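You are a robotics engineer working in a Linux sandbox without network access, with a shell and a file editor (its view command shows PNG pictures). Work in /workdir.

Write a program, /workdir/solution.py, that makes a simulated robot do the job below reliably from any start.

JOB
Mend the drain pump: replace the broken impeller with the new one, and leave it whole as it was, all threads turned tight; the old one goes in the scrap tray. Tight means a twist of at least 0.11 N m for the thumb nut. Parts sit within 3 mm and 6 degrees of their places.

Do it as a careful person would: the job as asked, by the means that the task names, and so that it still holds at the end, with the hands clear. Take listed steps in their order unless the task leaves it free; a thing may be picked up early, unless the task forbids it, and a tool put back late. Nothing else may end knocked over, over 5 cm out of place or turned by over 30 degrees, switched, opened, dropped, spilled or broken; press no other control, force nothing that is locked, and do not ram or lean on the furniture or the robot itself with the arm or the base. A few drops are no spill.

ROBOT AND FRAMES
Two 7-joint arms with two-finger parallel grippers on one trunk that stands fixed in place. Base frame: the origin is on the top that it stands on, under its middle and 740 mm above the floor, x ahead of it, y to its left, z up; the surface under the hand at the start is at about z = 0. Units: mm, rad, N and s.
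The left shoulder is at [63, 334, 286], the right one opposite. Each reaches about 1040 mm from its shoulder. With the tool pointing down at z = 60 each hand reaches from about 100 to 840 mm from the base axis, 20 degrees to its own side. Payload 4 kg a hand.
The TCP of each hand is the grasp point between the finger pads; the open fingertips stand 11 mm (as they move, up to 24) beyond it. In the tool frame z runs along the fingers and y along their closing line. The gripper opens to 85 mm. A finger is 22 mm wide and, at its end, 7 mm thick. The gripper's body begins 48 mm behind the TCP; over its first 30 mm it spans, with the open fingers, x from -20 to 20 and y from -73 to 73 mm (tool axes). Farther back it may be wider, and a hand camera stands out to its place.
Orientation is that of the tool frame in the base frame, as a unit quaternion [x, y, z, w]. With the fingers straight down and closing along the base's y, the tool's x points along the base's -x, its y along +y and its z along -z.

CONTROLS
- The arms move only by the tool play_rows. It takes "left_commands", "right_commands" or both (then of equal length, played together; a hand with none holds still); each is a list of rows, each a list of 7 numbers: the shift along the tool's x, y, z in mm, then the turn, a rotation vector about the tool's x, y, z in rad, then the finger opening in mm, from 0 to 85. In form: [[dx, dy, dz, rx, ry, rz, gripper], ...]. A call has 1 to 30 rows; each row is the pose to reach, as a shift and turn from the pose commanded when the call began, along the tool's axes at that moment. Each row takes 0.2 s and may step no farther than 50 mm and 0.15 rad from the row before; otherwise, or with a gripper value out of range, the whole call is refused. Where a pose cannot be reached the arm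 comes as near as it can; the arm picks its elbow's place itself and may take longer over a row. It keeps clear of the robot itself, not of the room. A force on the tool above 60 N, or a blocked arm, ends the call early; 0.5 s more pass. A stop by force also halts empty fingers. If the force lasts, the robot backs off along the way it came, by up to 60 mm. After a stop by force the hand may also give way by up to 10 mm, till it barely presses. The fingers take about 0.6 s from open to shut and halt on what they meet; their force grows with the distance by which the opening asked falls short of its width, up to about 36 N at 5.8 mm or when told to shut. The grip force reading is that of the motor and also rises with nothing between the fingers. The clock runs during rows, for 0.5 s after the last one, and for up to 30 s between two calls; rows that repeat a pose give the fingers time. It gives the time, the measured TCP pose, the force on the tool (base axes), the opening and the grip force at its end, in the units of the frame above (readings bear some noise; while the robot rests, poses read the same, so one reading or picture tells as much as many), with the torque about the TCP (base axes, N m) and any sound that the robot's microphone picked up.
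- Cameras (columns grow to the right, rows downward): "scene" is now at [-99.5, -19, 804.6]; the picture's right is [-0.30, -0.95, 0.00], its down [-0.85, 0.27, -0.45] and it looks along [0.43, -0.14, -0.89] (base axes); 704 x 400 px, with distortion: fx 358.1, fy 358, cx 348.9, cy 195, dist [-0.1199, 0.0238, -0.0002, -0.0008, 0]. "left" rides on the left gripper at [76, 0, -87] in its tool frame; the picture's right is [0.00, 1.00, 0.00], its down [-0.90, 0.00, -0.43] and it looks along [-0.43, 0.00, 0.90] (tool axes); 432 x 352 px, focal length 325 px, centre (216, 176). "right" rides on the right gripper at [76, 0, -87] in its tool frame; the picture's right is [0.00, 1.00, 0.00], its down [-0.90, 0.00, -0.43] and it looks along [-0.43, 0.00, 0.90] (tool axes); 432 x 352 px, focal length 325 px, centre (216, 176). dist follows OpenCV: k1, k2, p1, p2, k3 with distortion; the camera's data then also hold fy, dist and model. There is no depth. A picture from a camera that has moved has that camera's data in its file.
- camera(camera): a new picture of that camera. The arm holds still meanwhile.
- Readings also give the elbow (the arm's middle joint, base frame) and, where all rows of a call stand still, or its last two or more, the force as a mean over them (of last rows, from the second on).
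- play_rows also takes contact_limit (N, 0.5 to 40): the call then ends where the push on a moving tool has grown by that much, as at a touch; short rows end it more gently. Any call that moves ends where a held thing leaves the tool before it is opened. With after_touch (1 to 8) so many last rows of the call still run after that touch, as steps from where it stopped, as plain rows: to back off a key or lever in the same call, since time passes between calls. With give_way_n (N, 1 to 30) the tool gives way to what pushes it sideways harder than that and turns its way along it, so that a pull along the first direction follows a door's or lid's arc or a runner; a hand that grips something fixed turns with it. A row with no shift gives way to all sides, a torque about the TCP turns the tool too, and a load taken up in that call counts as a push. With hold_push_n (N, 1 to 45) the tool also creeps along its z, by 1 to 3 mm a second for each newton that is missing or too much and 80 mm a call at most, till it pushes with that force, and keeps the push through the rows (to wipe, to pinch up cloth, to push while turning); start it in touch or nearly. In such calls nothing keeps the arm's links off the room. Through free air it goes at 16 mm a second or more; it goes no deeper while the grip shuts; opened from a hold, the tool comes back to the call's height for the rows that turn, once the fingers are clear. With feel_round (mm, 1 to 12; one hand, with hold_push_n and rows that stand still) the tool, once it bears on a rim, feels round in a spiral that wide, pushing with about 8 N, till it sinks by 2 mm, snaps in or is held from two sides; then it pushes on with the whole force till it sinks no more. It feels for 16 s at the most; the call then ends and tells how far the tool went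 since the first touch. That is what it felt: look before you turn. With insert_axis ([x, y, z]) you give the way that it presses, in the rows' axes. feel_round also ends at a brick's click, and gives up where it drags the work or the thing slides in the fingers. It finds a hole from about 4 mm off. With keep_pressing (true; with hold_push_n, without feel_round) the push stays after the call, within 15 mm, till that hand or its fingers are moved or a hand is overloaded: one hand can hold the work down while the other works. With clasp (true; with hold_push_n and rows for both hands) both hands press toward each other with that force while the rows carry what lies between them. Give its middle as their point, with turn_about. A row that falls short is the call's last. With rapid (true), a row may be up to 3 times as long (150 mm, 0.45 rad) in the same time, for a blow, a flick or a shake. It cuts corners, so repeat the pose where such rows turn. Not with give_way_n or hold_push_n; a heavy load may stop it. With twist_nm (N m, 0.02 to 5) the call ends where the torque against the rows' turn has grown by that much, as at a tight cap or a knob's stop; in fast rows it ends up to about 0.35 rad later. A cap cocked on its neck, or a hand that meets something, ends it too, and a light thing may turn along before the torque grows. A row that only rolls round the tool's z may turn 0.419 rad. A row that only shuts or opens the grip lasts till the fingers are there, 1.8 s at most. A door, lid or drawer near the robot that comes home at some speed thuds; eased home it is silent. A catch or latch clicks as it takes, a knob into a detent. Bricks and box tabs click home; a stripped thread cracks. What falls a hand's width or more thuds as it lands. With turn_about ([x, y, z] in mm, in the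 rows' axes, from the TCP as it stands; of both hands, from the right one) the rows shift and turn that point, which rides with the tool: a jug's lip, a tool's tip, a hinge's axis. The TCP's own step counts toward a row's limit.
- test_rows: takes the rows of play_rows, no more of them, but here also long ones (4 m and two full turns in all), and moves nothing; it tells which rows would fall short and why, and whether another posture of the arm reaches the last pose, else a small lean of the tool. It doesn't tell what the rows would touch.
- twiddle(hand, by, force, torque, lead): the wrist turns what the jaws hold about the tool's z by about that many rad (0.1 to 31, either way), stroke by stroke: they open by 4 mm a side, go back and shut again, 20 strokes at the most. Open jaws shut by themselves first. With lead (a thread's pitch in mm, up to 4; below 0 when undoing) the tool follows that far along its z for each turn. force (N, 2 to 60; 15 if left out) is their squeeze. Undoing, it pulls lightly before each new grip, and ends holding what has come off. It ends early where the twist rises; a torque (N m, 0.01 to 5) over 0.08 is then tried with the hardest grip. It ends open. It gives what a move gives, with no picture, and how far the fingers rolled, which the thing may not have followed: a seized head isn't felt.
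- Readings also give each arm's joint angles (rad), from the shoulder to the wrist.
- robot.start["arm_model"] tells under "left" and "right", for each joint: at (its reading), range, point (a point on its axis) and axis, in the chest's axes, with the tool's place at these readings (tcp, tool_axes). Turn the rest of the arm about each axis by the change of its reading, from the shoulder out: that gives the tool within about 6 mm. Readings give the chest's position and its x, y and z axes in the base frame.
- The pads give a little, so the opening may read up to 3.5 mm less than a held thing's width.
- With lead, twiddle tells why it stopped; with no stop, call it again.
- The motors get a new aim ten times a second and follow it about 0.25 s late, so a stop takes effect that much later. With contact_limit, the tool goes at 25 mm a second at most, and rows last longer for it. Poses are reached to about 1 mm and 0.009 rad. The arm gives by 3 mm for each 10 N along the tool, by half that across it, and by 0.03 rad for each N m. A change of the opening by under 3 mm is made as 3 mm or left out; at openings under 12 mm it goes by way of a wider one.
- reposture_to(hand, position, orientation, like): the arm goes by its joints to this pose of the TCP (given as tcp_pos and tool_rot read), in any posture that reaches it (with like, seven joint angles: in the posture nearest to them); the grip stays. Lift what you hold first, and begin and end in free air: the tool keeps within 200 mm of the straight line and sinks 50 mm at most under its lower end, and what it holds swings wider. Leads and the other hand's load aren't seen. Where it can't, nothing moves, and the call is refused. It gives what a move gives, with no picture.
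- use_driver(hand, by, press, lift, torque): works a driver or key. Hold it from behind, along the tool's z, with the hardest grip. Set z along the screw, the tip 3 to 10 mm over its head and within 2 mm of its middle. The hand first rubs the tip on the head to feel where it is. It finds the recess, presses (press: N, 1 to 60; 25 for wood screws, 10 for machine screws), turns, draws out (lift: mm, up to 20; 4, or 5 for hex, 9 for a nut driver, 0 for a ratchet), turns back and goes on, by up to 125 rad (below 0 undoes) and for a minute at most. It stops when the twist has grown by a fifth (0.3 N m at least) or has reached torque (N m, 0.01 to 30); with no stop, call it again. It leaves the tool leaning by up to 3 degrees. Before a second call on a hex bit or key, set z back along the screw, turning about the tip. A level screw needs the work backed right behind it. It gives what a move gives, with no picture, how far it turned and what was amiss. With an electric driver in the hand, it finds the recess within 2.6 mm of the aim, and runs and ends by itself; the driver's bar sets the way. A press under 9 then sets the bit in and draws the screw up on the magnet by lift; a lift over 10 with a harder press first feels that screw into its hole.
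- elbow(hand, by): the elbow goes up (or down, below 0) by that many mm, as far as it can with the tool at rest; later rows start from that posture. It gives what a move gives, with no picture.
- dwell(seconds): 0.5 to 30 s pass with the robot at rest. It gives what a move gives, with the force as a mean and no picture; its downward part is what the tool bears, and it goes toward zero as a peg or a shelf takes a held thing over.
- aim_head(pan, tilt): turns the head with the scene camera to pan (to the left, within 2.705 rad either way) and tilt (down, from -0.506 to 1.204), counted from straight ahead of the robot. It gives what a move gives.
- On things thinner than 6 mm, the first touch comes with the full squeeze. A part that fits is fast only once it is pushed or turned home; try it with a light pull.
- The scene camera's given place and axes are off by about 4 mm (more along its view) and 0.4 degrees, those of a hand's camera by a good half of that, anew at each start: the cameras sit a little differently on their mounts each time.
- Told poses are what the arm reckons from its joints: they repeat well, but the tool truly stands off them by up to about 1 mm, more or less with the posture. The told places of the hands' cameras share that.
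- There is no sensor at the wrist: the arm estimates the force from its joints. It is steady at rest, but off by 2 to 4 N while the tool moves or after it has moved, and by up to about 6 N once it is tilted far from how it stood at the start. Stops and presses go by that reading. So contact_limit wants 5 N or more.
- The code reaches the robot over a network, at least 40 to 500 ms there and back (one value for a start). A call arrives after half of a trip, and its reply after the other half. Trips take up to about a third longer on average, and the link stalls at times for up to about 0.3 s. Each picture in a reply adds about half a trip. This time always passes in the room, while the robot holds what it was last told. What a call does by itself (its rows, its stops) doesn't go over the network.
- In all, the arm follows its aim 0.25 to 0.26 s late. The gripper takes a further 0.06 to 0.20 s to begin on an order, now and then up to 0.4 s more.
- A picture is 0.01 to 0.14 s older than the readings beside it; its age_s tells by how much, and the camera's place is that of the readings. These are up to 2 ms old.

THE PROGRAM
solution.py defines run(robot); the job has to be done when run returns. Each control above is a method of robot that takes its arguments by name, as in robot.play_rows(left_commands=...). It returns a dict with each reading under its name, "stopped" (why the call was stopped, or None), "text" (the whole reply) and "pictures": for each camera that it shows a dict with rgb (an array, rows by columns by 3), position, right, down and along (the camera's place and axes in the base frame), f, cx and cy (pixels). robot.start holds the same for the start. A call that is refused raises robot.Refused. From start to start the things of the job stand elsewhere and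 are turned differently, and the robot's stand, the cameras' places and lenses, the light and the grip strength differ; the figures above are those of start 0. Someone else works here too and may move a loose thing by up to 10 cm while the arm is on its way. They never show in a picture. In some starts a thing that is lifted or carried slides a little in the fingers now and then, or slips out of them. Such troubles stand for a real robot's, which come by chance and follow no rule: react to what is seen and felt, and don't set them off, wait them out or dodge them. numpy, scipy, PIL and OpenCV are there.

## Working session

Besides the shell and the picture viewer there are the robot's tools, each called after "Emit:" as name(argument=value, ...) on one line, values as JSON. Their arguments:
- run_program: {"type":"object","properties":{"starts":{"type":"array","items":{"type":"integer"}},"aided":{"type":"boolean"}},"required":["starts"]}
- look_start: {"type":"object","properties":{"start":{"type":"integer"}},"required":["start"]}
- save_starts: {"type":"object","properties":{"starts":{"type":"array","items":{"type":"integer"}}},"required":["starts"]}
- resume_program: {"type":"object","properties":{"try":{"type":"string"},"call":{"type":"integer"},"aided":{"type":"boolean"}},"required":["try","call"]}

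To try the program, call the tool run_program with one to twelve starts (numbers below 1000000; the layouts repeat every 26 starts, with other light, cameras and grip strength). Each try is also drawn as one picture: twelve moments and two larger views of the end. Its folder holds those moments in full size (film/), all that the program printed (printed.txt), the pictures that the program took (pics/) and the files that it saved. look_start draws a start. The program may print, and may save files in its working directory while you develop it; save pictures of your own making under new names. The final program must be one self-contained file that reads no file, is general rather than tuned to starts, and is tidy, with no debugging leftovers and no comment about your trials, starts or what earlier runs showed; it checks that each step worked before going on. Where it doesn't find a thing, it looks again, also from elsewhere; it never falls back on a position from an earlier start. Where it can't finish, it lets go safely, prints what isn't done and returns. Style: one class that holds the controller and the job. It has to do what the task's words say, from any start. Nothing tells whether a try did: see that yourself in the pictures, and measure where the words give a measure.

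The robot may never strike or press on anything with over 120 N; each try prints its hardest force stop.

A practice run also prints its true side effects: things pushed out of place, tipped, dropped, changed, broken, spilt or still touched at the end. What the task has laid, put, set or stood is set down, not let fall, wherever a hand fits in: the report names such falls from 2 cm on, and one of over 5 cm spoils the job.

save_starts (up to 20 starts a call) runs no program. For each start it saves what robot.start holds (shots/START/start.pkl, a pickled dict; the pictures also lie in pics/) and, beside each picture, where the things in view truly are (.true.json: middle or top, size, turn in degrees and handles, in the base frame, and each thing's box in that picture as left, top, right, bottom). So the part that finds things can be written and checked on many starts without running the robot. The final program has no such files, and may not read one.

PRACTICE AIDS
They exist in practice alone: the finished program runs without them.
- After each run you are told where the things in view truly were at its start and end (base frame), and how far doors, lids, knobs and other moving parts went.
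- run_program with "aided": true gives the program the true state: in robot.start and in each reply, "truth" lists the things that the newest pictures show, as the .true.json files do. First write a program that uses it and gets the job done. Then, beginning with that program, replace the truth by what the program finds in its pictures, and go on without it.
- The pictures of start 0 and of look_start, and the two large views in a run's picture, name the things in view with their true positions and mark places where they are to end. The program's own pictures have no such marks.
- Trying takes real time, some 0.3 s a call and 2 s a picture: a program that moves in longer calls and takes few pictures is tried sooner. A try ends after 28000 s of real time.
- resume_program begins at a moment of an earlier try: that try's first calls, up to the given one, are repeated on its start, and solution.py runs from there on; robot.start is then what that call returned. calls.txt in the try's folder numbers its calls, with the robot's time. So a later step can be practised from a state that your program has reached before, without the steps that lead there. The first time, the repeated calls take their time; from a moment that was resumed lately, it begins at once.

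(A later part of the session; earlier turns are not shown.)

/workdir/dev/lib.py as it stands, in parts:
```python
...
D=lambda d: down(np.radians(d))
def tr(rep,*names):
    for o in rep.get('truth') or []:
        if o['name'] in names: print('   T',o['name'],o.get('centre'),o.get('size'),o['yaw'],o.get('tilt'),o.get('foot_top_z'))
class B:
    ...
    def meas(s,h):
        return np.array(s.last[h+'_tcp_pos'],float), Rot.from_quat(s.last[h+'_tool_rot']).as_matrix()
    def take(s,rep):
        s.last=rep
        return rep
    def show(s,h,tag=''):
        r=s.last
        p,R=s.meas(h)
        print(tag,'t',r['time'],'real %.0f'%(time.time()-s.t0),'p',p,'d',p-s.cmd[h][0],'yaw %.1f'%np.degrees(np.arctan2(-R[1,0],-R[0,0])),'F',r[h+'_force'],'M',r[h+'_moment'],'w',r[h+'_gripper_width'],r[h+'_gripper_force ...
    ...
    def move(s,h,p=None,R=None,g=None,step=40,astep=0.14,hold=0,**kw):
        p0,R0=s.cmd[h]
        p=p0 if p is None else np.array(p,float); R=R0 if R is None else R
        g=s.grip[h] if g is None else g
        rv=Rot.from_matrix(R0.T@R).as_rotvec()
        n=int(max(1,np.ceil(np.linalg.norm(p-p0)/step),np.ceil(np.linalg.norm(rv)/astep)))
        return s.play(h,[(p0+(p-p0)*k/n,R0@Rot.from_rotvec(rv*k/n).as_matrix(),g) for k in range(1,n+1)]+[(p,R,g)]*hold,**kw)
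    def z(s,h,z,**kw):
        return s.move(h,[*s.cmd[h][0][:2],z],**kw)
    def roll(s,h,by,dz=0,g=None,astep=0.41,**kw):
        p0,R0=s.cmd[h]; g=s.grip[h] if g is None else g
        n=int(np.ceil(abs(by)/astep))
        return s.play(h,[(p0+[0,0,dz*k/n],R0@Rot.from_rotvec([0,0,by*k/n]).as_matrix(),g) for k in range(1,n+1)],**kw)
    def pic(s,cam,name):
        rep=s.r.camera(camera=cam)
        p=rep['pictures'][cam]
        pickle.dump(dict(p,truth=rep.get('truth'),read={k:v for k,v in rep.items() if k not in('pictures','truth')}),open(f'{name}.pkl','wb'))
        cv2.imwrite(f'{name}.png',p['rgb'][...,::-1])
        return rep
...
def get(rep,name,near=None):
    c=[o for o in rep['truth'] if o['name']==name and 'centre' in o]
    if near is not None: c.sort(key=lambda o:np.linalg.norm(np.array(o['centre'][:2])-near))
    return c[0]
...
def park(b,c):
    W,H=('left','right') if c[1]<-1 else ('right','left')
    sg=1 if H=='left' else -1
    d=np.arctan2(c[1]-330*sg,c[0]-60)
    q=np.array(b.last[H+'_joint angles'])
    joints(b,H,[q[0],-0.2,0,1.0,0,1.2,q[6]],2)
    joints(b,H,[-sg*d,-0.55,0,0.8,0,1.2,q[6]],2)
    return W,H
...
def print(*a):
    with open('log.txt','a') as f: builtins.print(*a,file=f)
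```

```bash
cd /workdir; cat runs/008*/log.txt
```

```text
lean -0.55 off -30 [[142, 154], [142, 145], [133, 133], [118, 112], [112, 106], [100, 100]]
lean -0.55 off 0 [[145, 145], [130, 133], [121, 118], [118, 115], [112, 106], [103, 103]]
lean -0.55 off 20 [[148, 148], [133, 136], [109, 112], [118, 115], [112, 106], [106, 106]]
lean -0.55 off 40 [[151, 154], [139, 142], [112, 112], [118, 118], [112, 106], [109, 112]]
lean -0.55 off 60 [[151, 154], [142, 145], [118, 118], [118, 118], [112, 109], [109, 112]]
lean -0.55 off 90 [[151, 157], [145, 148], [124, 127], [118, 121], [112, 112], [109, 115]]
lean -0.55 off 120 [[151, 154], [142, 142], [124, 127], [118, 118], [112, 112], [106, 109]]
120 -1.0 refused it found no way there; nothing moved
90 -1.0 refused it found no way there; nothing moved
lean -1.0 off 60 [[151, 154], [142, 145], [115, 118], [118, 118], [112, 109], [109, 112]]
lean -1.0 off 40 [[151, 154], [139, 142], [112, 112], [118, 118], [112, 106], [109, 112]]
lean -1.0 off 20 [[148, 148], [136, 136], [112, 112], [118, 115], [112, 106], [106, 106]]
lean -1.0 off 0 [[145, 145], [130, 133], [124, 121], [118, 115], [112, 106], [103, 103]]
lean -1.0 off -30 [[142, 154], [145, 145], [136, 136], [118, 112], [112, 106], [100, 103]]
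lean -0.55 off -30 [[142, 151], [139, 145], [133, 130], [115, 112], [109, 106], [100, 97]]
lean -0.55 off 0 [[145, 145], [130, 133], [121, 118], [115, 112], [109, 106], [103, 103]]
lean -0.55 off 20 [[148, 148], [133, 133], [109, 109], [115, 115], [109, 106], [106, 106]]
lean -0.55 off 40 [[148, 151], [139, 139], [109, 112], [115, 118], [109, 106], [106, 112]]
lean -0.55 off 60 [[151, 154], [142, 142], [115, 118], [115, 118], [109, 109], [109, 112]]
lean -0.55 off 90 [[151, 154], [142, 145], [121, 124], [115, 118], [109, 112], [109, 112]]
lean -0.55 off 120 [[151, 154], [142, 142], [124, 127], [115, 118], [109, 112], [106, 109]]
120 -1.0 refused it found no way there; nothing moved
lean -1.0 off 90 [[151, 154], [142, 145], [121, 124], [115, 118], [109, 112], [109, 112]]
lean -1.0 off 60 [[151, 154], [142, 142], [115, 118], [115, 118], [109, 109], [109, 112]]
lean -1.0 off 40 [[148, 151], [139, 139], [109, 112], [115, 118], [109, 106], [106, 112]]
lean -1.0 off 20 [[148, 148], [133, 136], [112, 109], [115, 115], [109, 106], [106, 106]]
lean -1.0 off 0 [[145, 145], [130, 133], [121, 121], [115, 112], [109, 106], [103, 103]]
lean -1.0 off -30 [[142, 154], [142, 145], [136, 136], [115, 112], [109, 106], [100, 100]]
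```

```bash
cd /workdir; cat > dev/geo.py <<'EOF'
import numpy as np, cv2, pickle
np.set_printoptions(suppress=True,precision=2,linewidth=200)
def load(f): return pickle.load(open(f,'rb'))
def proj(p,X):
    d=np.asarray(X,float)-p['position']; z=d@p['along']
    return np.stack([p['f']*(d@p['right'])/z+p['cx'],p['f']*(d@p['down'])/z+p['cy']],-1)
def back(p,u,v,z):
    r=np.array(p['along'])+np.array(p['right'])*(u-p['cx'])/p['f']+np.array(p['down'])*(v-p['cy'])/p['f']
    return np.array(p['position'])+r*(z-p['position'][2])/r[2]
def zoom(p,X,half,k):
    u,v=np.round(proj(p,X)).astype(int)
    im=cv2.copyMakeBorder(p['rgb'][...,::-1],300,300,300,300,0)[v+300-half:v+300+half,u+300-half:u+300+half]
    return cv2.resize(im,None,fx=k,fy=k,interpolation=cv2.INTER_CUBIC),(u-half,v-half)
EOF
python3 -c "
import sys; sys.path.insert(0,'dev')
from geo import *
a=load('runs/003_start0/imp0.pkl'); b=load('runs/004_start0/mast0.pkl'); c=load('runs/005_start26/mast0.pkl'); d=load('runs/004_start0/n2.pkl')
z1,o=zoom(a,[271,-99,10],60,6); print(o)
z2,o=zoom(d,[271,-99,10],40,9); print(o)
z3,o=zoom(load('runs/003_start0/leaf2.pkl'),[455,-318,150],60,6)
im=load('runs/003_start0/leaf1.pkl')['rgb'][::-1,::-1,::-1]
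z3=cv2.resize(im[160:280,165:285],None,fx=6,fy=6,interpolation=cv2.INTER_CUBIC)
cv2.imwrite('dev/a.png',np.hstack([z1,z2,z3]))
print(a['position'],d['position'])
"
```

```text
(np.int64(155), np.int64(147))
(np.int64(5), np.int64(134))
[ 271.2 -174.3  136.9] [ 268.7 -248.7  209.8]
```

View /workdir/dev/a.png

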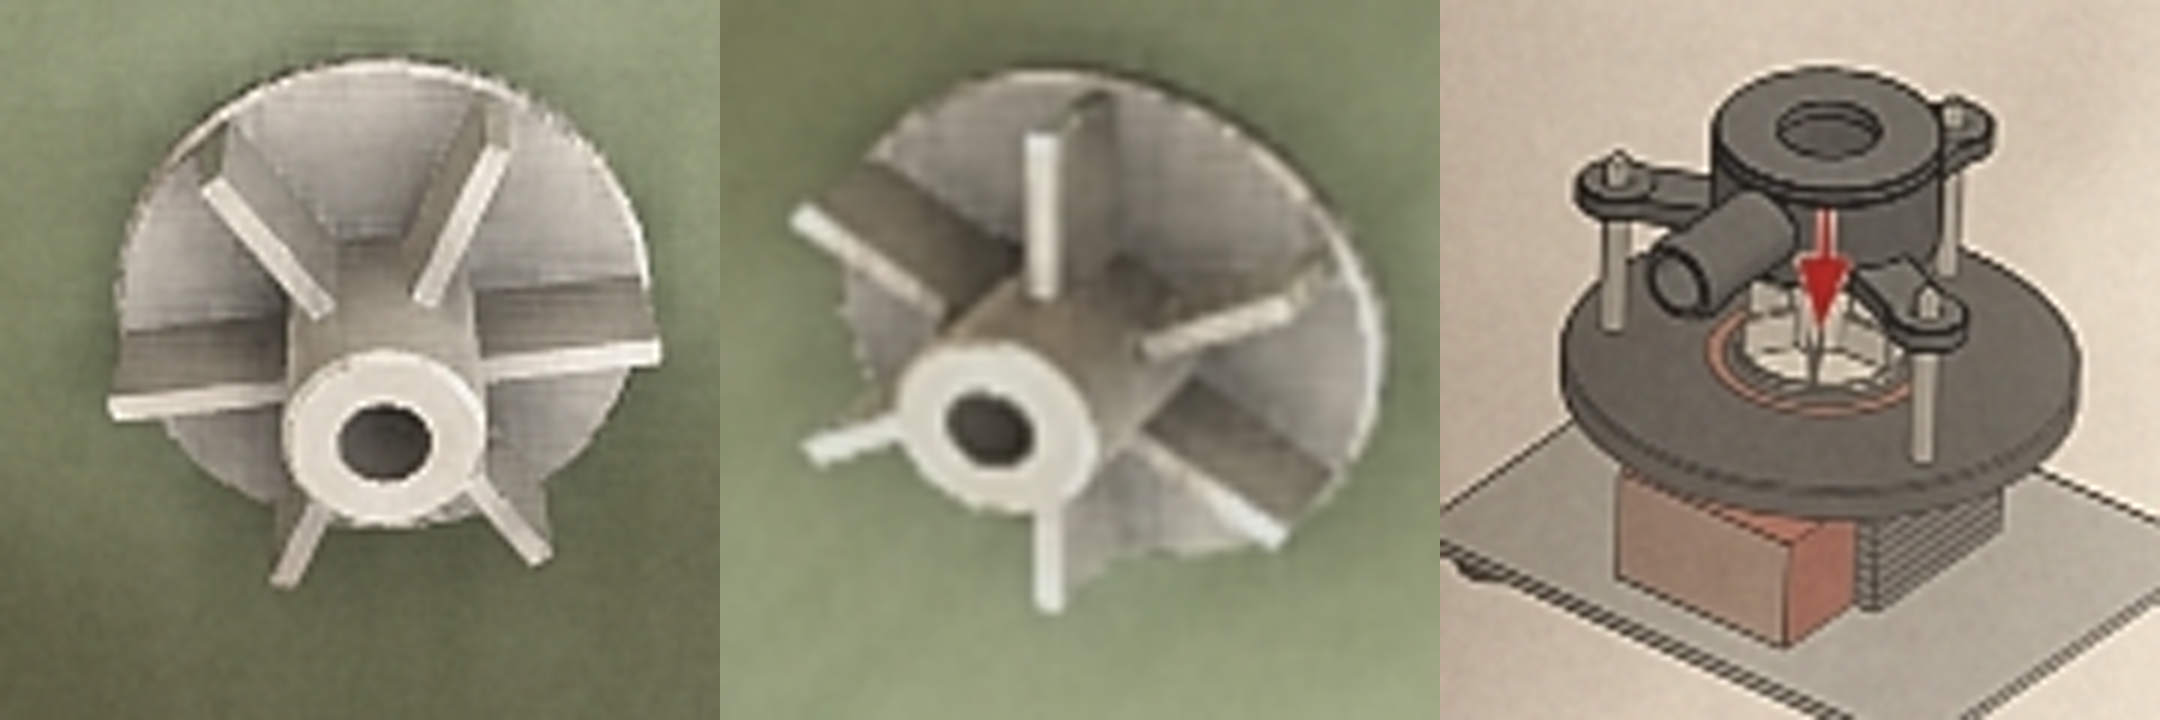

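```bash
cd /workdir; cat > dev/e7.py <<'EOF'
ALL=('thumb nut','pump motor','inlet cover','pump chamber','broken impeller','new impeller')
class Stop(Exception): pass
def run(robot):
    try: job(robot)
    except Stop as e: print('STOP',e)
def job(robot):
    b=B(robot); c=np.array(get(robot.start,'pump chamber')['centre'][:2])
    h,H=park(b,c); Y=-107
    def ok(tag,tol=4,stop=False):
        b.show(h,tag)
        if (b.last['stopped'] and not stop) or np.linalg.norm(b.meas(h)[0]-b.cmd[h][0])>tol:
            tr(b.pic(h,'fail'),*ALL); b.move(h,g=min(85,b.last[h+'_gripper_width']+12)); raise Stop(tag)
    def pump(tag):
        rep=b.pic(h,tag); m=get(rep,'pump motor'); tr(rep,'pump motor')
        return np.array(m['centre'][:2]),m['yaw']+90,rep
    def held(tag,name):
        rep=b.pic(h,tag); tr(rep,name); b.show(h,tag)
        if b.last[h+'_gripper_width']<5: raise Stop('lost '+tag)
    b.z(h,330); b.move(h,[*c,330],D(-60)); b.move(h,[*c,190],D(Y)); ok('over')
    spots=[(300,-40),(300,10),(300,60)]; local=[(50,0),(-21,45),(-21,-45)]
    def stud(i,tag):
        c,a,rep=pump(tag); a=np.radians(a)
        return c+np.array([[np.cos(a),-np.sin(a)],[np.sin(a),np.cos(a)]])@local[i]
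    for i in range(3):
        n=stud(i,f'before{i}')
        b.move(h,[*n,165],D(Y),g=31); b.z(h,124,step=10,contact_limit=10); ok('at nut')
        span=4.7; b.roll(h,span/2)
        for k in range(8):
            b.move(h,g=0); b.roll(h,-span,dz=span/2/np.pi); ok(f'stroke {k}')
            if k==7: break
            b.move(h,g=28); b.roll(h,span)
            if k in(2,5): b.pic(h,f'mid{i}_{k}')
        b.take(robot.twiddle(hand=h,by=-8.0,force=30,lead=-1.0)); b.cmd[h]=b.meas(h); b.grip[h]=0; b.show(h,'twiddle')
        if 'come off' not in str(b.last['stopped']): raise Stop('not off')
        b.z(h,b.cmd[h][0][2]+12,step=4,contact_limit=7); ok('lifted')
        b.z(h,165); held(f'held{i}','thumb nut')
        b.move(h,R=D(Y)); b.move(h,[*spots[i],165],D(Y-20)); b.z(h,42); held(f'held{i}b','thumb nut'); b.z(h,20,step=3,contact_limit=5); ok('down',stop=True)
        b.move(h,g=36); b.z(h,80); b.pic(h,f'laid{i}'); b.z(h,190); b.move(h,[*c,190],D(Y),g=85)
    for i,y in enumerate((-70,70,0)):
        b.move(h,R=D(Y+y)); c,a,_=pump(f'nonuts{i}')
    b.move(h,[*c,170],D(a+180),g=44); b.z(h,130,step=10); ok('at cover'); b.pic(h,'cover_pre'); b.move(h,g=0); ok('cover grip'); b.pic(h,'cover_grip')
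    b.z(h,155,step=4,contact_limit=8); ok('cover lift'); held('cover_held','inlet cover')
    b.z(h,175); b.move(h,[290,-150,175],D(180)); b.z(h,55); held('cover_held2','inlet cover'); b.z(h,30,step=3,contact_limit=5); ok('cover down',stop=True)
    b.move(h,g=60); b.z(h,110); tr(b.pic(h,'cover_laid'),'inlet cover'); b.z(h,190)
    for i,y in enumerate((-70,0,70)):
        b.move(h,[*c,170],D(Y+y),g=85); c,a,_=pump(f'nocover{i}')
    b.move(h,R=D(Y)); b.move(h,[*c,150],D(a+180),g=66); b.z(h,100,step=5,contact_limit=8); ok('at chamber'); b.pic(h,'ch_pre'); b.move(h,g=0); ok('chamber grip'); b.pic(h,'ch_grip')
    b.z(h,152,step=4,contact_limit=8); ok('chamber lift'); held('ch_held','pump chamber')
    b.z(h,175); b.move(h,[370,-280,175],D(180)); b.z(h,55); held('ch_held2','pump chamber'); b.z(h,25,step=3,contact_limit=5); ok('chamber down',stop=True)
    b.move(h,g=80); b.z(h,110); tr(b.pic(h,'ch_laid'),'pump chamber'); b.z(h,190)
    for i,y in enumerate((-70,70,0)):
        b.move(h,[*c,150],D(Y+y*0.5),g=85); b.move(h,R=D(Y+y)); c,a,rep=pump(f'open{i}')
    tr(rep,*ALL)
    b.move(h,[*c,130],D(a+180),g=30); b.pic(h,'open3'); b.z(h,102.5,step=4,contact_limit=8); ok('at hub'); b.move(h,g=0); ok('hub grip'); held('old_grip','broken impeller')
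    for k in range(6):
        b.z(h,104.5+2*k,hold=2); b.show(h,'pull'); tr(b.pic(h,f'pull{k}'),'broken impeller','pump motor')
EOF
cat dev/lib.py dev/e7.py > solution.py
```

```text
(no output)
```

Emit:
run_program(starts=[7,33,59,85,111,137], aided=true)

```text
start 7: the program ran to its end; ended at 147 s after 62 calls; force stops 1, the hardest at 75 N; side effects: dp nut0 on the floor; picture: runs/009_start7/film.png
truly, at the start (base frame, mm): new impeller middle [22.0, 151.0, 11.0], turned -27.0 degrees; pump chamber middle [160.0, 0.0, 76.0], turned -90.0 degrees; inlet cover middle [174.0, 0.0, 108.0], turned -90.0 degrees; thumb nut middle [210.0, 0.0, 104.0], turned -90.0 degrees; thumb nut middle [139.0, 45.0, 104.0], turned -90.0 degrees; thumb nut middle [139.0, -45.0, 104.0], turned -90.0 degrees; scrap tray top [124.0, 174.0, 4.0], turned -84.0 degrees; leaflet middle [502.0, 67.0, 133.0], turned -90.0 degrees; pump motor middle [160.0, 0.0, 55.0], turned -90.0 degrees; scrap tray middle [124.0, 174.0, 13.0], turned -84.0 degrees
truly, at the end (base frame, mm): new impeller middle [22.0, 151.0, 11.0], turned -27.0 degrees; pump chamber middle [162.0, -1.0, 76.0], turned -90.0 degrees; inlet cover middle [177.0, -1.0, 108.0], turned -90.0 degrees; thumb nut middle [141.0, 44.0, 104.0], turned -90.0 degrees; thumb nut middle [141.0, -46.0, 104.0], turned -89.0 degrees; scrap tray top [124.0, 174.0, 4.0], turned -84.0 degrees; pump motor middle [162.0, -1.0, 55.0], turned -90.0 degrees; scrap tray middle [124.0, 174.0, 13.0], turned -84.0 degrees; leaflet middle [502.0, 67.0, 133.0], turned -90.0 degrees

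start 33: the program ran to its end; ended at 144 s after 62 calls; force stops 1, the hardest at 77 N; side effects: none; picture: runs/009_start33/film.png
truly, at the start (base frame, mm): new impeller middle [22.0, 151.0, 11.0], turned -27.0 degrees; pump chamber middle [160.0, 0.0, 76.0], turned -90.0 degrees; inlet cover middle [174.0, 0.0, 108.0], turned -90.0 degrees; thumb nut middle [210.0, 0.0, 104.0], turned -90.0 degrees; thumb nut middle [139.0, 45.0, 104.0], turned -90.0 degrees; thumb nut middle [139.0, -45.0, 104.0], turned -90.0 degrees; scrap tray top [124.0, 174.0, 4.0], turned -84.0 degrees; leaflet middle [502.0, 66.0, 133.0], turned -90.0 degrees; pump motor middle [160.0, 0.0, 55.0], turned -90.0 degrees; scrap tray middle [124.0, 174.0, 13.0], turned -84.0 degrees
truly, at the end (base frame, mm): new impeller middle [22.0, 151.0, 11.0], turned -27.0 degrees; pump chamber middle [162.0, 0.0, 76.0], turned -90.0 degrees; inlet cover middle [177.0, 0.0, 108.0], turned -90.0 degrees; thumb nut middle [140.0, -132.0, 8.0], turned -118.0 degrees; thumb nut middle [141.0, 45.0, 104.0], turned -90.0 degrees; thumb nut middle [141.0, -45.0, 104.0], turned -90.0 degrees; scrap tray top [124.0, 174.0, 4.0], turned -84.0 degrees; pump motor middle [162.0, 0.0, 55.0], turned -90.0 degrees; scrap tray middle [124.0, 174.0, 13.0], turned -84.0 degrees; leaflet middle [502.0, 66.0, 133.0], turned -90.0 degrees

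start 59: the program ran to its end; ended at 140 s after 62 calls; force stops 1, the hardest at 60 N; side effects: none; picture: runs/009_start59/film.png
truly, at the start (base frame, mm): new impeller middle [22.0, 151.0, 11.0], turned -27.0 degrees; pump chamber middle [160.0, 0.0, 76.0], turned -90.0 degrees; inlet cover middle [174.0, 0.0, 108.0], turned -90.0 degrees; thumb nut middle [210.0, 0.0, 104.0], turned -90.0 degrees; thumb nut middle [139.0, 45.0, 104.0], turned -90.0 degrees; thumb nut middle [139.0, -45.0, 104.0], turned -90.0 degrees; scrap tray top [124.0, 174.0, 4.0], turned -84.0 degrees; leaflet middle [502.0, 66.0, 133.0], turned -90.0 degrees; pump motor middle [160.0, 0.0, 55.0], turned -90.0 degrees
truly, at the end (base frame, mm): new impeller middle [22.0, 151.0, 11.0], turned -27.0 degrees; pump chamber middle [161.0, -1.0, 76.0], turned -90.0 degrees; inlet cover middle [176.0, -1.0, 108.0], turned -90.0 degrees; thumb nut middle [160.0, -66.0, 21.0], turned 106.0 degrees; thumb nut middle [140.0, 44.0, 104.0], turned -90.0 degrees; thumb nut middle [140.0, -46.0, 104.0], turned -85.0 degrees; scrap tray top [124.0, 174.0, 4.0], turned -84.0 degrees; pump motor middle [161.0, -1.0, 55.0], turned -90.0 degrees; scrap tray middle [124.0, 174.0, 13.0], turned -84.0 degrees; leaflet middle [502.0, 66.0, 133.0], turned -90.0 degrees

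start 85: the program ran to its end; ended at 150 s after 62 calls; force stops 1, the hardest at 76 N; side effects: none; picture: runs/009_start85/film.png
truly, at the start (base frame, mm): new impeller middle [22.0, 151.0, 11.0], turned -27.0 degrees; pump chamber middle [160.0, 0.0, 76.0], turned -90.0 degrees; inlet cover middle [174.0, 0.0, 108.0], turned -90.0 degrees; thumb nut middle [210.0, 0.0, 104.0], turned -90.0 degrees; thumb nut middle [139.0, 45.0, 104.0], turned -90.0 degrees; thumb nut middle [139.0, -45.0, 104.0], turned -90.0 degrees; scrap tray top [124.0, 174.0, 4.0], turned -84.0 degrees; leaflet middle [502.0, 66.0, 133.0], turned -90.0 degrees; pump motor middle [160.0, 0.0, 55.0], turned -90.0 degrees
truly, at the end (base frame, mm): new impeller middle [22.0, 151.0, 11.0], turned -27.0 degrees; pump chamber middle [162.0, 0.0, 76.0], turned -90.0 degrees; inlet cover middle [177.0, 0.0, 108.0], turned -90.0 degrees; thumb nut middle [124.0, -169.0, 10.0], turned 167.0 degrees; thumb nut middle [141.0, 45.0, 104.0], turned -90.0 degrees; thumb nut middle [141.0, -46.0, 104.0], turned -90.0 degrees; scrap tray top [124.0, 174.0, 4.0], turned -84.0 degrees; pump motor middle [162.0, 0.0, 55.0], turned -90.0 degrees; scrap tray middle [124.0, 174.0, 13.0], turned -84.0 degrees; leaflet middle [502.0, 66.0, 133.0], turned -90.0 degrees

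start 111: the program ran to its end; ended at 135 s after 62 calls; force stops 1, the hardest at 77 N; side effects: none; picture: runs/009_start111/film.png
truly, at the start (base frame, mm): new impeller middle [22.0, 151.0, 11.0], turned -27.0 degrees; pump chamber middle [160.0, 0.0, 76.0], turned -90.0 degrees; inlet cover middle [174.0, 0.0, 108.0], turned -90.0 degrees; thumb nut middle [210.0, 0.0, 104.0], turned -90.0 degrees; thumb nut middle [139.0, 45.0, 104.0], turned -90.0 degrees; thumb nut middle [139.0, -45.0, 104.0], turned -90.0 degrees; broken impeller middle [160.0, 0.0, 74.0], turned -90.0 degrees; scrap tray top [124.0, 174.0, 4.0], turned -84.0 degrees; leaflet middle [502.0, 66.0, 133.0], turned -90.0 degrees; pump motor middle [160.0, 0.0, 55.0], turned -90.0 degrees; scrap tray middle [124.0, 174.0, 13.0], turned -84.0 degrees
truly, at the end (base frame, mm): new impeller middle [22.0, 151.0, 11.0], turned -27.0 degrees; pump chamber middle [161.0, -1.0, 76.0], turned -91.0 degrees; inlet cover middle [176.0, -1.0, 108.0], turned -91.0 degrees; thumb nut middle [140.0, -69.0, 18.0], turned 172.0 degrees; thumb nut middle [141.0, 45.0, 104.0], turned -90.0 degrees; thumb nut middle [140.0, -46.0, 104.0], turned -90.0 degrees; broken impeller middle [162.0, -1.0, 74.0], turned -91.0 degrees; scrap tray top [124.0, 174.0, 4.0], turned -84.0 degrees; pump motor middle [162.0, -1.0, 55.0], turned -91.0 degrees; scrap tray middle [124.0, 174.0, 13.0], turned -84.0 degrees; leaflet middle [502.0, 66.0, 133.0], turned -90.0 degrees

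start 137: the program ran to its end; ended at 138 s after 62 calls; force stops 1, the hardest at 75 N; side effects: none; picture: runs/009_start137/film.png
truly, at the start (base frame, mm): new impeller middle [22.0, 151.0, 11.0], turned -27.0 degrees; pump chamber middle [160.0, 0.0, 76.0], turned -90.0 degrees; inlet cover middle [174.0, 0.0, 108.0], turned -90.0 degrees; thumb nut middle [210.0, 0.0, 104.0], turned -90.0 degrees; thumb nut middle [139.0, 45.0, 104.0], turned -90.0 degrees; thumb nut middle [139.0, -45.0, 104.0], turned -90.0 degrees; scrap tray top [124.0, 174.0, 4.0], turned -84.0 degrees; leaflet middle [502.0, 66.0, 133.0], turned -90.0 degrees; pump motor middle [160.0, 0.0, 55.0], turned -90.0 degrees; scrap tray middle [124.0, 174.0, 13.0], turned -84.0 degrees
truly, at the end (base frame, mm): new impeller middle [22.0, 151.0, 11.0], turned -27.0 degrees; pump chamber middle [162.0, 0.0, 76.0], turned -90.0 degrees; inlet cover middle [177.0, 0.0, 108.0], turned -90.0 degrees; thumb nut middle [102.0, -166.0, 11.0], turned 40.0 degrees; thumb nut middle [141.0, 45.0, 104.0], turned -90.0 degrees; thumb nut middle [141.0, -46.0, 104.0], turned -89.0 degrees; scrap tray top [124.0, 174.0, 4.0], turned -84.0 degrees; pump motor middle [162.0, 0.0, 55.0], turned -90.0 degrees; scrap tray middle [124.0, 174.0, 13.0], turned -84.0 degrees; leaflet middle [502.0, 66.0, 133.0], turned -90.0 degrees
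```

```bash
cd /workdir; for d in runs/009*; do echo $d $(wc -l < $d/log.txt) $(grep STOP $d/log.txt); done
```

```text
runs/009_start111 33 STOP at nut
runs/009_start137 32 STOP at nut
runs/009_start33 32 STOP at nut
runs/009_start59 32 STOP at nut
runs/009_start7 32 STOP at nut
runs/009_start85 32 STOP at nut
```

```bash
cd /workdir; ls; ls dev runs; cat dev/lib.py; echo ------; cat dev/e7.py
```

```text
dev
pics
runs
shots
solution.py
start0
dev:
a.png
b.png
e1.py
e2.py
e3.py
e4.py
e5.py
e6.py
e7.py
geo.py
kin.py
lib.py
m0.png
m1.png
m2.png

runs:
003_start0
004_start0
005_start0
005_start26
006_start26
007_start0
007_start1
007_start10
007_start11
007_start12
007_start13
007_start17
007_start2
007_start20
007_start3
007_start7
007_start8
008_start0
008_start8
009_start111
009_start137
009_start33
009_start59
009_start7
009_start85
import numpy as np, cv2, pickle, time
from scipy.spatial.transform import Rotation as Rot
np.set_printoptions(suppress=True,precision=2,linewidth=200)
def down(yaw):
    c,s=np.cos(yaw),np.sin(yaw)
    return np.array([[-c,-s,0],[-s,c,0],[0,0,-1.]])
D=lambda d: down(np.radians(d))
def tr(rep,*names):
    for o in rep.get('truth') or []:
        if o['name'] in names: print('   T',o['name'],o.get('centre'),o.get('size'),o['yaw'],o.get('tilt'),o.get('foot_top_z'))
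class B:
    def __init__(s, robot):
        s.r=robot; s.last=robot.start; s.t0=time.time()
        s.cmd={h:s.meas(h) for h in('left','right')}
        s.grip={h:min(85,s.last[h+'_gripper_width']) if s.last[h+'_gripper_force']<10 else 0 for h in('left','right')}
    def meas(s,h):
        return np.array(s.last[h+'_tcp_pos'],float), Rot.from_quat(s.last[h+'_tool_rot']).as_matrix()
    def take(s,rep):
        s.last=rep
        return rep
    def show(s,h,tag=''):
        r=s.last
        p,R=s.meas(h)
        print(tag,'t',r['time'],'real %.0f'%(time.time()-s.t0),'p',p,'d',p-s.cmd[h][0],'yaw %.1f'%np.degrees(np.arctan2(-R[1,0],-R[0,0])),'F',r[h+'_force'],'M',r[h+'_moment'],'w',r[h+'_gripper_width'],r[h+'_gripper_force'],'q7',r[h+'_joint angles'][6],r['stopped'] or '', [l for l in r['text'].split('\n') if not l.startswith(('left_','right_','time','chest','head','stopped')) and 'joints allow' not in l])
    def play(s,h,poses,**kw):
        while poses:
            part,poses=poses[:30],poses[30:]
            a,A=s.cmd[h]
            rows=[]; prev=np.zeros(3)
            for q,Q,g in part:
                rv=Rot.from_matrix(A.T@Q).as_rotvec()
                n=np.linalg.norm(rv)
                if n>1e-6:
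                    rv=min((rv*(1+k*2*np.pi/n) for k in(-2,-1,0,1,2)),key=lambda v:np.linalg.norm(v-prev))
                prev=rv
                rows.append(list(map(float,[*(A.T@(q-a)),*rv,g])))
            s.take(s.r.play_rows(**{h+'_commands':rows},**kw))
            s.grip[h]=part[-1][2]
            s.cmd[h]=part[-1][:2]
            if s.last['stopped'] or 'hold_push_n' in kw or 'give_way_n' in kw:
                s.cmd[h]=s.meas(h); break
        return s.last
    def move(s,h,p=None,R=None,g=None,step=40,astep=0.14,hold=0,**kw):
        p0,R0=s.cmd[h]
        p=p0 if p is None else np.array(p,float); R=R0 if R is None else R
        g=s.grip[h] if g is None else g
        rv=Rot.from_matrix(R0.T@R).as_rotvec()
        n=int(max(1,np.ceil(np.linalg.norm(p-p0)/step),np.ceil(np.linalg.norm(rv)/astep)))
        return s.play(h,[(p0+(p-p0)*k/n,R0@Rot.from_rotvec(rv*k/n).as_matrix(),g) for k in range(1,n+1)]+[(p,R,g)]*hold,**kw)
    def z(s,h,z,**kw):
        return s.move(h,[*s.cmd[h][0][:2],z],**kw)
    def roll(s,h,by,dz=0,g=None,astep=0.41,**kw):
        p0,R0=s.cmd[h]; g=s.grip[h] if g is None else g
        n=int(np.ceil(abs(by)/astep))
        return s.play(h,[(p0+[0,0,dz*k/n],R0@Rot.from_rotvec([0,0,by*k/n]).as_matrix(),g) for k in range(1,n+1)],**kw)
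    def pic(s,cam,name):
        rep=s.r.camera(camera=cam)
        p=rep['pictures'][cam]
        pickle.dump(dict(p,truth=rep.get('truth'),read={k:v for k,v in rep.items() if k not in('pictures','truth')}),open(f'{name}.pkl','wb'))
        cv2.imwrite(f'{name}.png',p['rgb'][...,::-1])
        return rep
    def look(s,h,target,R,dist):
        along=R@np.array([-0.43,0,0.903]); cam=np.array(target)-along*dist
        s.move(h,cam-R@np.array([76,0,-87.]),R)
def get(rep,name,near=None):
    c=[o for o in rep['truth'] if o['name']==name and 'centre' in o]
    if near is not None: c.sort(key=lambda o:np.linalg.norm(np.array(o['centre'][:2])-near))
    return c[0]
def fk(m,q,chest):
    R=np.eye(3); t=np.zeros(3); pts=[]; axs=[]
    for i in range(7):
        p=np.array(m['point'][i]); a=np.array(m['axis'][i]); a=a/np.linalg.norm(a)
        pts.append(R@p+t+chest); axs.append(R@a)
        Q=Rot.from_rotvec(a*(q[i]-m['at'][i])).as_matrix()
        t=R@(p-Q@p)+t; R=R@Q
    return np.array(pts),np.array(axs),R@np.array(m['tcp'])+t+chest,R@np.array(m['tool_axes']).T
def joints(b,h,q,n=1):
    m=b.r.start['arm_model'][h]; q0=np.array(b.last[h+'_joint angles'])
    for k in range(1,n+1):
        qq=q0+(np.array(q)-q0)*k/n
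        _,_,p,R=fk(m,qq,np.array([0,0,285.7]))
        b.take(b.r.reposture_to(hand=h,position=list(map(float,p)),orientation=list(map(float,Rot.from_matrix(R).as_quat())),like=list(map(float,qq))))
        b.cmd[h]=b.meas(h)
def test(b,h,poses):
    a,A=b.cmd[h]; rows=[]; prev=np.zeros(3)
    for q,Q,g in poses:
        rv=Rot.from_matrix(A.T@Q).as_rotvec(); n=np.linalg.norm(rv)
        if n>1e-6: rv=min((rv*(1+k*2*np.pi/n) for k in(-2,-1,0,1,2)),key=lambda v:np.linalg.norm(v-prev))
        prev=rv
        rows.append(list(map(float,[*(A.T@(q-a)),*rv,g])))
    return b.r.test_rows(**{h+'_commands':rows})['text']
def park(b,c):
    W,H=('left','right') if c[1]<-1 else ('right','left')
    sg=1 if H=='left' else -1
    d=np.arctan2(c[1]-330*sg,c[0]-60)
    q=np.array(b.last[H+'_joint angles'])
    joints(b,H,[q[0],-0.2,0,1.0,0,1.2,q[6]],2)
    joints(b,H,[-sg*d,-0.55,0,0.8,0,1.2,q[6]],2)
    return W,H
import builtins
def print(*a):
    with open('log.txt','a') as f: builtins.print(*a,file=f)
------
ALL=('thumb nut','pump motor','inlet cover','pump chamber','broken impeller','new impeller')
class Stop(Exception): pass
def run(robot):
    try: job(robot)
    except Stop as e: print('STOP',e)
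def job(robot):
    b=B(robot); c=np.array(get(robot.start,'pump chamber')['centre'][:2])
    h,H=park(b,c); Y=-107
    def ok(tag,tol=4,stop=False):
        b.show(h,tag)
        if (b.last['stopped'] and not stop) or np.linalg.norm(b.meas(h)[0]-b.cmd[h][0])>tol:
            tr(b.pic(h,'fail'),*ALL); b.move(h,g=min(85,b.last[h+'_gripper_width']+12)); raise Stop(tag)
    def pump(tag):
        rep=b.pic(h,tag); m=get(rep,'pump motor'); tr(rep,'pump motor')
        return np.array(m['centre'][:2]),m['yaw']+90,rep
    def held(tag,name):
        rep=b.pic(h,tag); tr(rep,name); b.show(h,tag)
        if b.last[h+'_gripper_width']<5: raise Stop('lost '+tag)
    b.z(h,330); b.move(h,[*c,330],D(-60)); b.move(h,[*c,190],D(Y)); ok('over')
    spots=[(300,-40),(300,10),(300,60)]; local=[(50,0),(-21,45),(-21,-45)]
    def stud(i,tag):
        c,a,rep=pump(tag); a=np.radians(a)
        return c+np.array([[np.cos(a),-np.sin(a)],[np.sin(a),np.cos(a)]])@local[i]
    for i in range(3):
        n=stud(i,f'before{i}')
        b.move(h,[*n,165],D(Y),g=31); b.z(h,124,step=10,contact_limit=10); ok('at nut')
        span=4.7; b.roll(h,span/2)
        for k in range(8):
            b.move(h,g=0); b.roll(h,-span,dz=span/2/np.pi); ok(f'stroke {k}')
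            if k==7: break
            b.move(h,g=28); b.roll(h,span)
            if k in(2,5): b.pic(h,f'mid{i}_{k}')
        b.take(robot.twiddle(hand=h,by=-8.0,force=30,lead=-1.0)); b.cmd[h]=b.meas(h); b.grip[h]=0; b.show(h,'twiddle')
        if 'come off' not in str(b.last['stopped']): raise Stop('not off')
        b.z(h,b.cmd[h][0][2]+12,step=4,contact_limit=7); ok('lifted')
        b.z(h,165); held(f'held{i}','thumb nut')
        b.move(h,R=D(Y)); b.move(h,[*spots[i],165],D(Y-20)); b.z(h,42); held(f'held{i}b','thumb nut'); b.z(h,20,step=3,contact_limit=5); ok('down',stop=True)
        b.move(h,g=36); b.z(h,80); b.pic(h,f'laid{i}'); b.z(h,190); b.move(h,[*c,190],D(Y),g=85)
    for i,y in enumerate((-70,70,0)):
        b.move(h,R=D(Y+y)); c,a,_=pump(f'nonuts{i}')
    b.move(h,[*c,170],D(a+180),g=44); b.z(h,130,step=10); ok('at cover'); b.pic(h,'cover_pre'); b.move(h,g=0); ok('cover grip'); b.pic(h,'cover_grip')
    b.z(h,155,step=4,contact_limit=8); ok('cover lift'); held('cover_held','inlet cover')
    b.z(h,175); b.move(h,[290,-150,175],D(180)); b.z(h,55); held('cover_held2','inlet cover'); b.z(h,30,step=3,contact_limit=5); ok('cover down',stop=True)
    b.move(h,g=60); b.z(h,110); tr(b.pic(h,'cover_laid'),'inlet cover'); b.z(h,190)
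    for i,y in enumerate((-70,0,70)):
        b.move(h,[*c,170],D(Y+y),g=85); c,a,_=pump(f'nocover{i}')
    b.move(h,R=D(Y)); b.move(h,[*c,150],D(a+180),g=66); b.z(h,100,step=5,contact_limit=8); ok('at chamber'); b.pic(h,'ch_pre'); b.move(h,g=0); ok('chamber grip'); b.pic(h,'ch_grip')
    b.z(h,152,step=4,contact_limit=8); ok('chamber lift'); held('ch_held','pump chamber')
    b.z(h,175); b.move(h,[370,-280,175],D(180)); b.z(h,55); held('ch_held2','pump chamber'); b.z(h,25,step=3,contact_limit=5); ok('chamber down',stop=True)
    b.move(h,g=80); b.z(h,110); tr(b.pic(h,'ch_laid'),'pump chamber'); b.z(h,190)
    for i,y in enumerate((-70,70,0)):
        b.move(h,[*c,150],D(Y+y*0.5),g=85); b.move(h,R=D(Y+y)); c,a,rep=pump(f'open{i}')
    tr(rep,*ALL)
    b.move(h,[*c,130],D(a+180),g=30); b.pic(h,'open3'); b.z(h,102.5,step=4,contact_limit=8); ok('at hub'); b.move(h,g=0); ok('hub grip'); held('old_grip','broken impeller')
    for k in range(6):
        b.z(h,104.5+2*k,hold=2); b.show(h,'pull'); tr(b.pic(h,f'pull{k}'),'broken impeller','pump motor')
```

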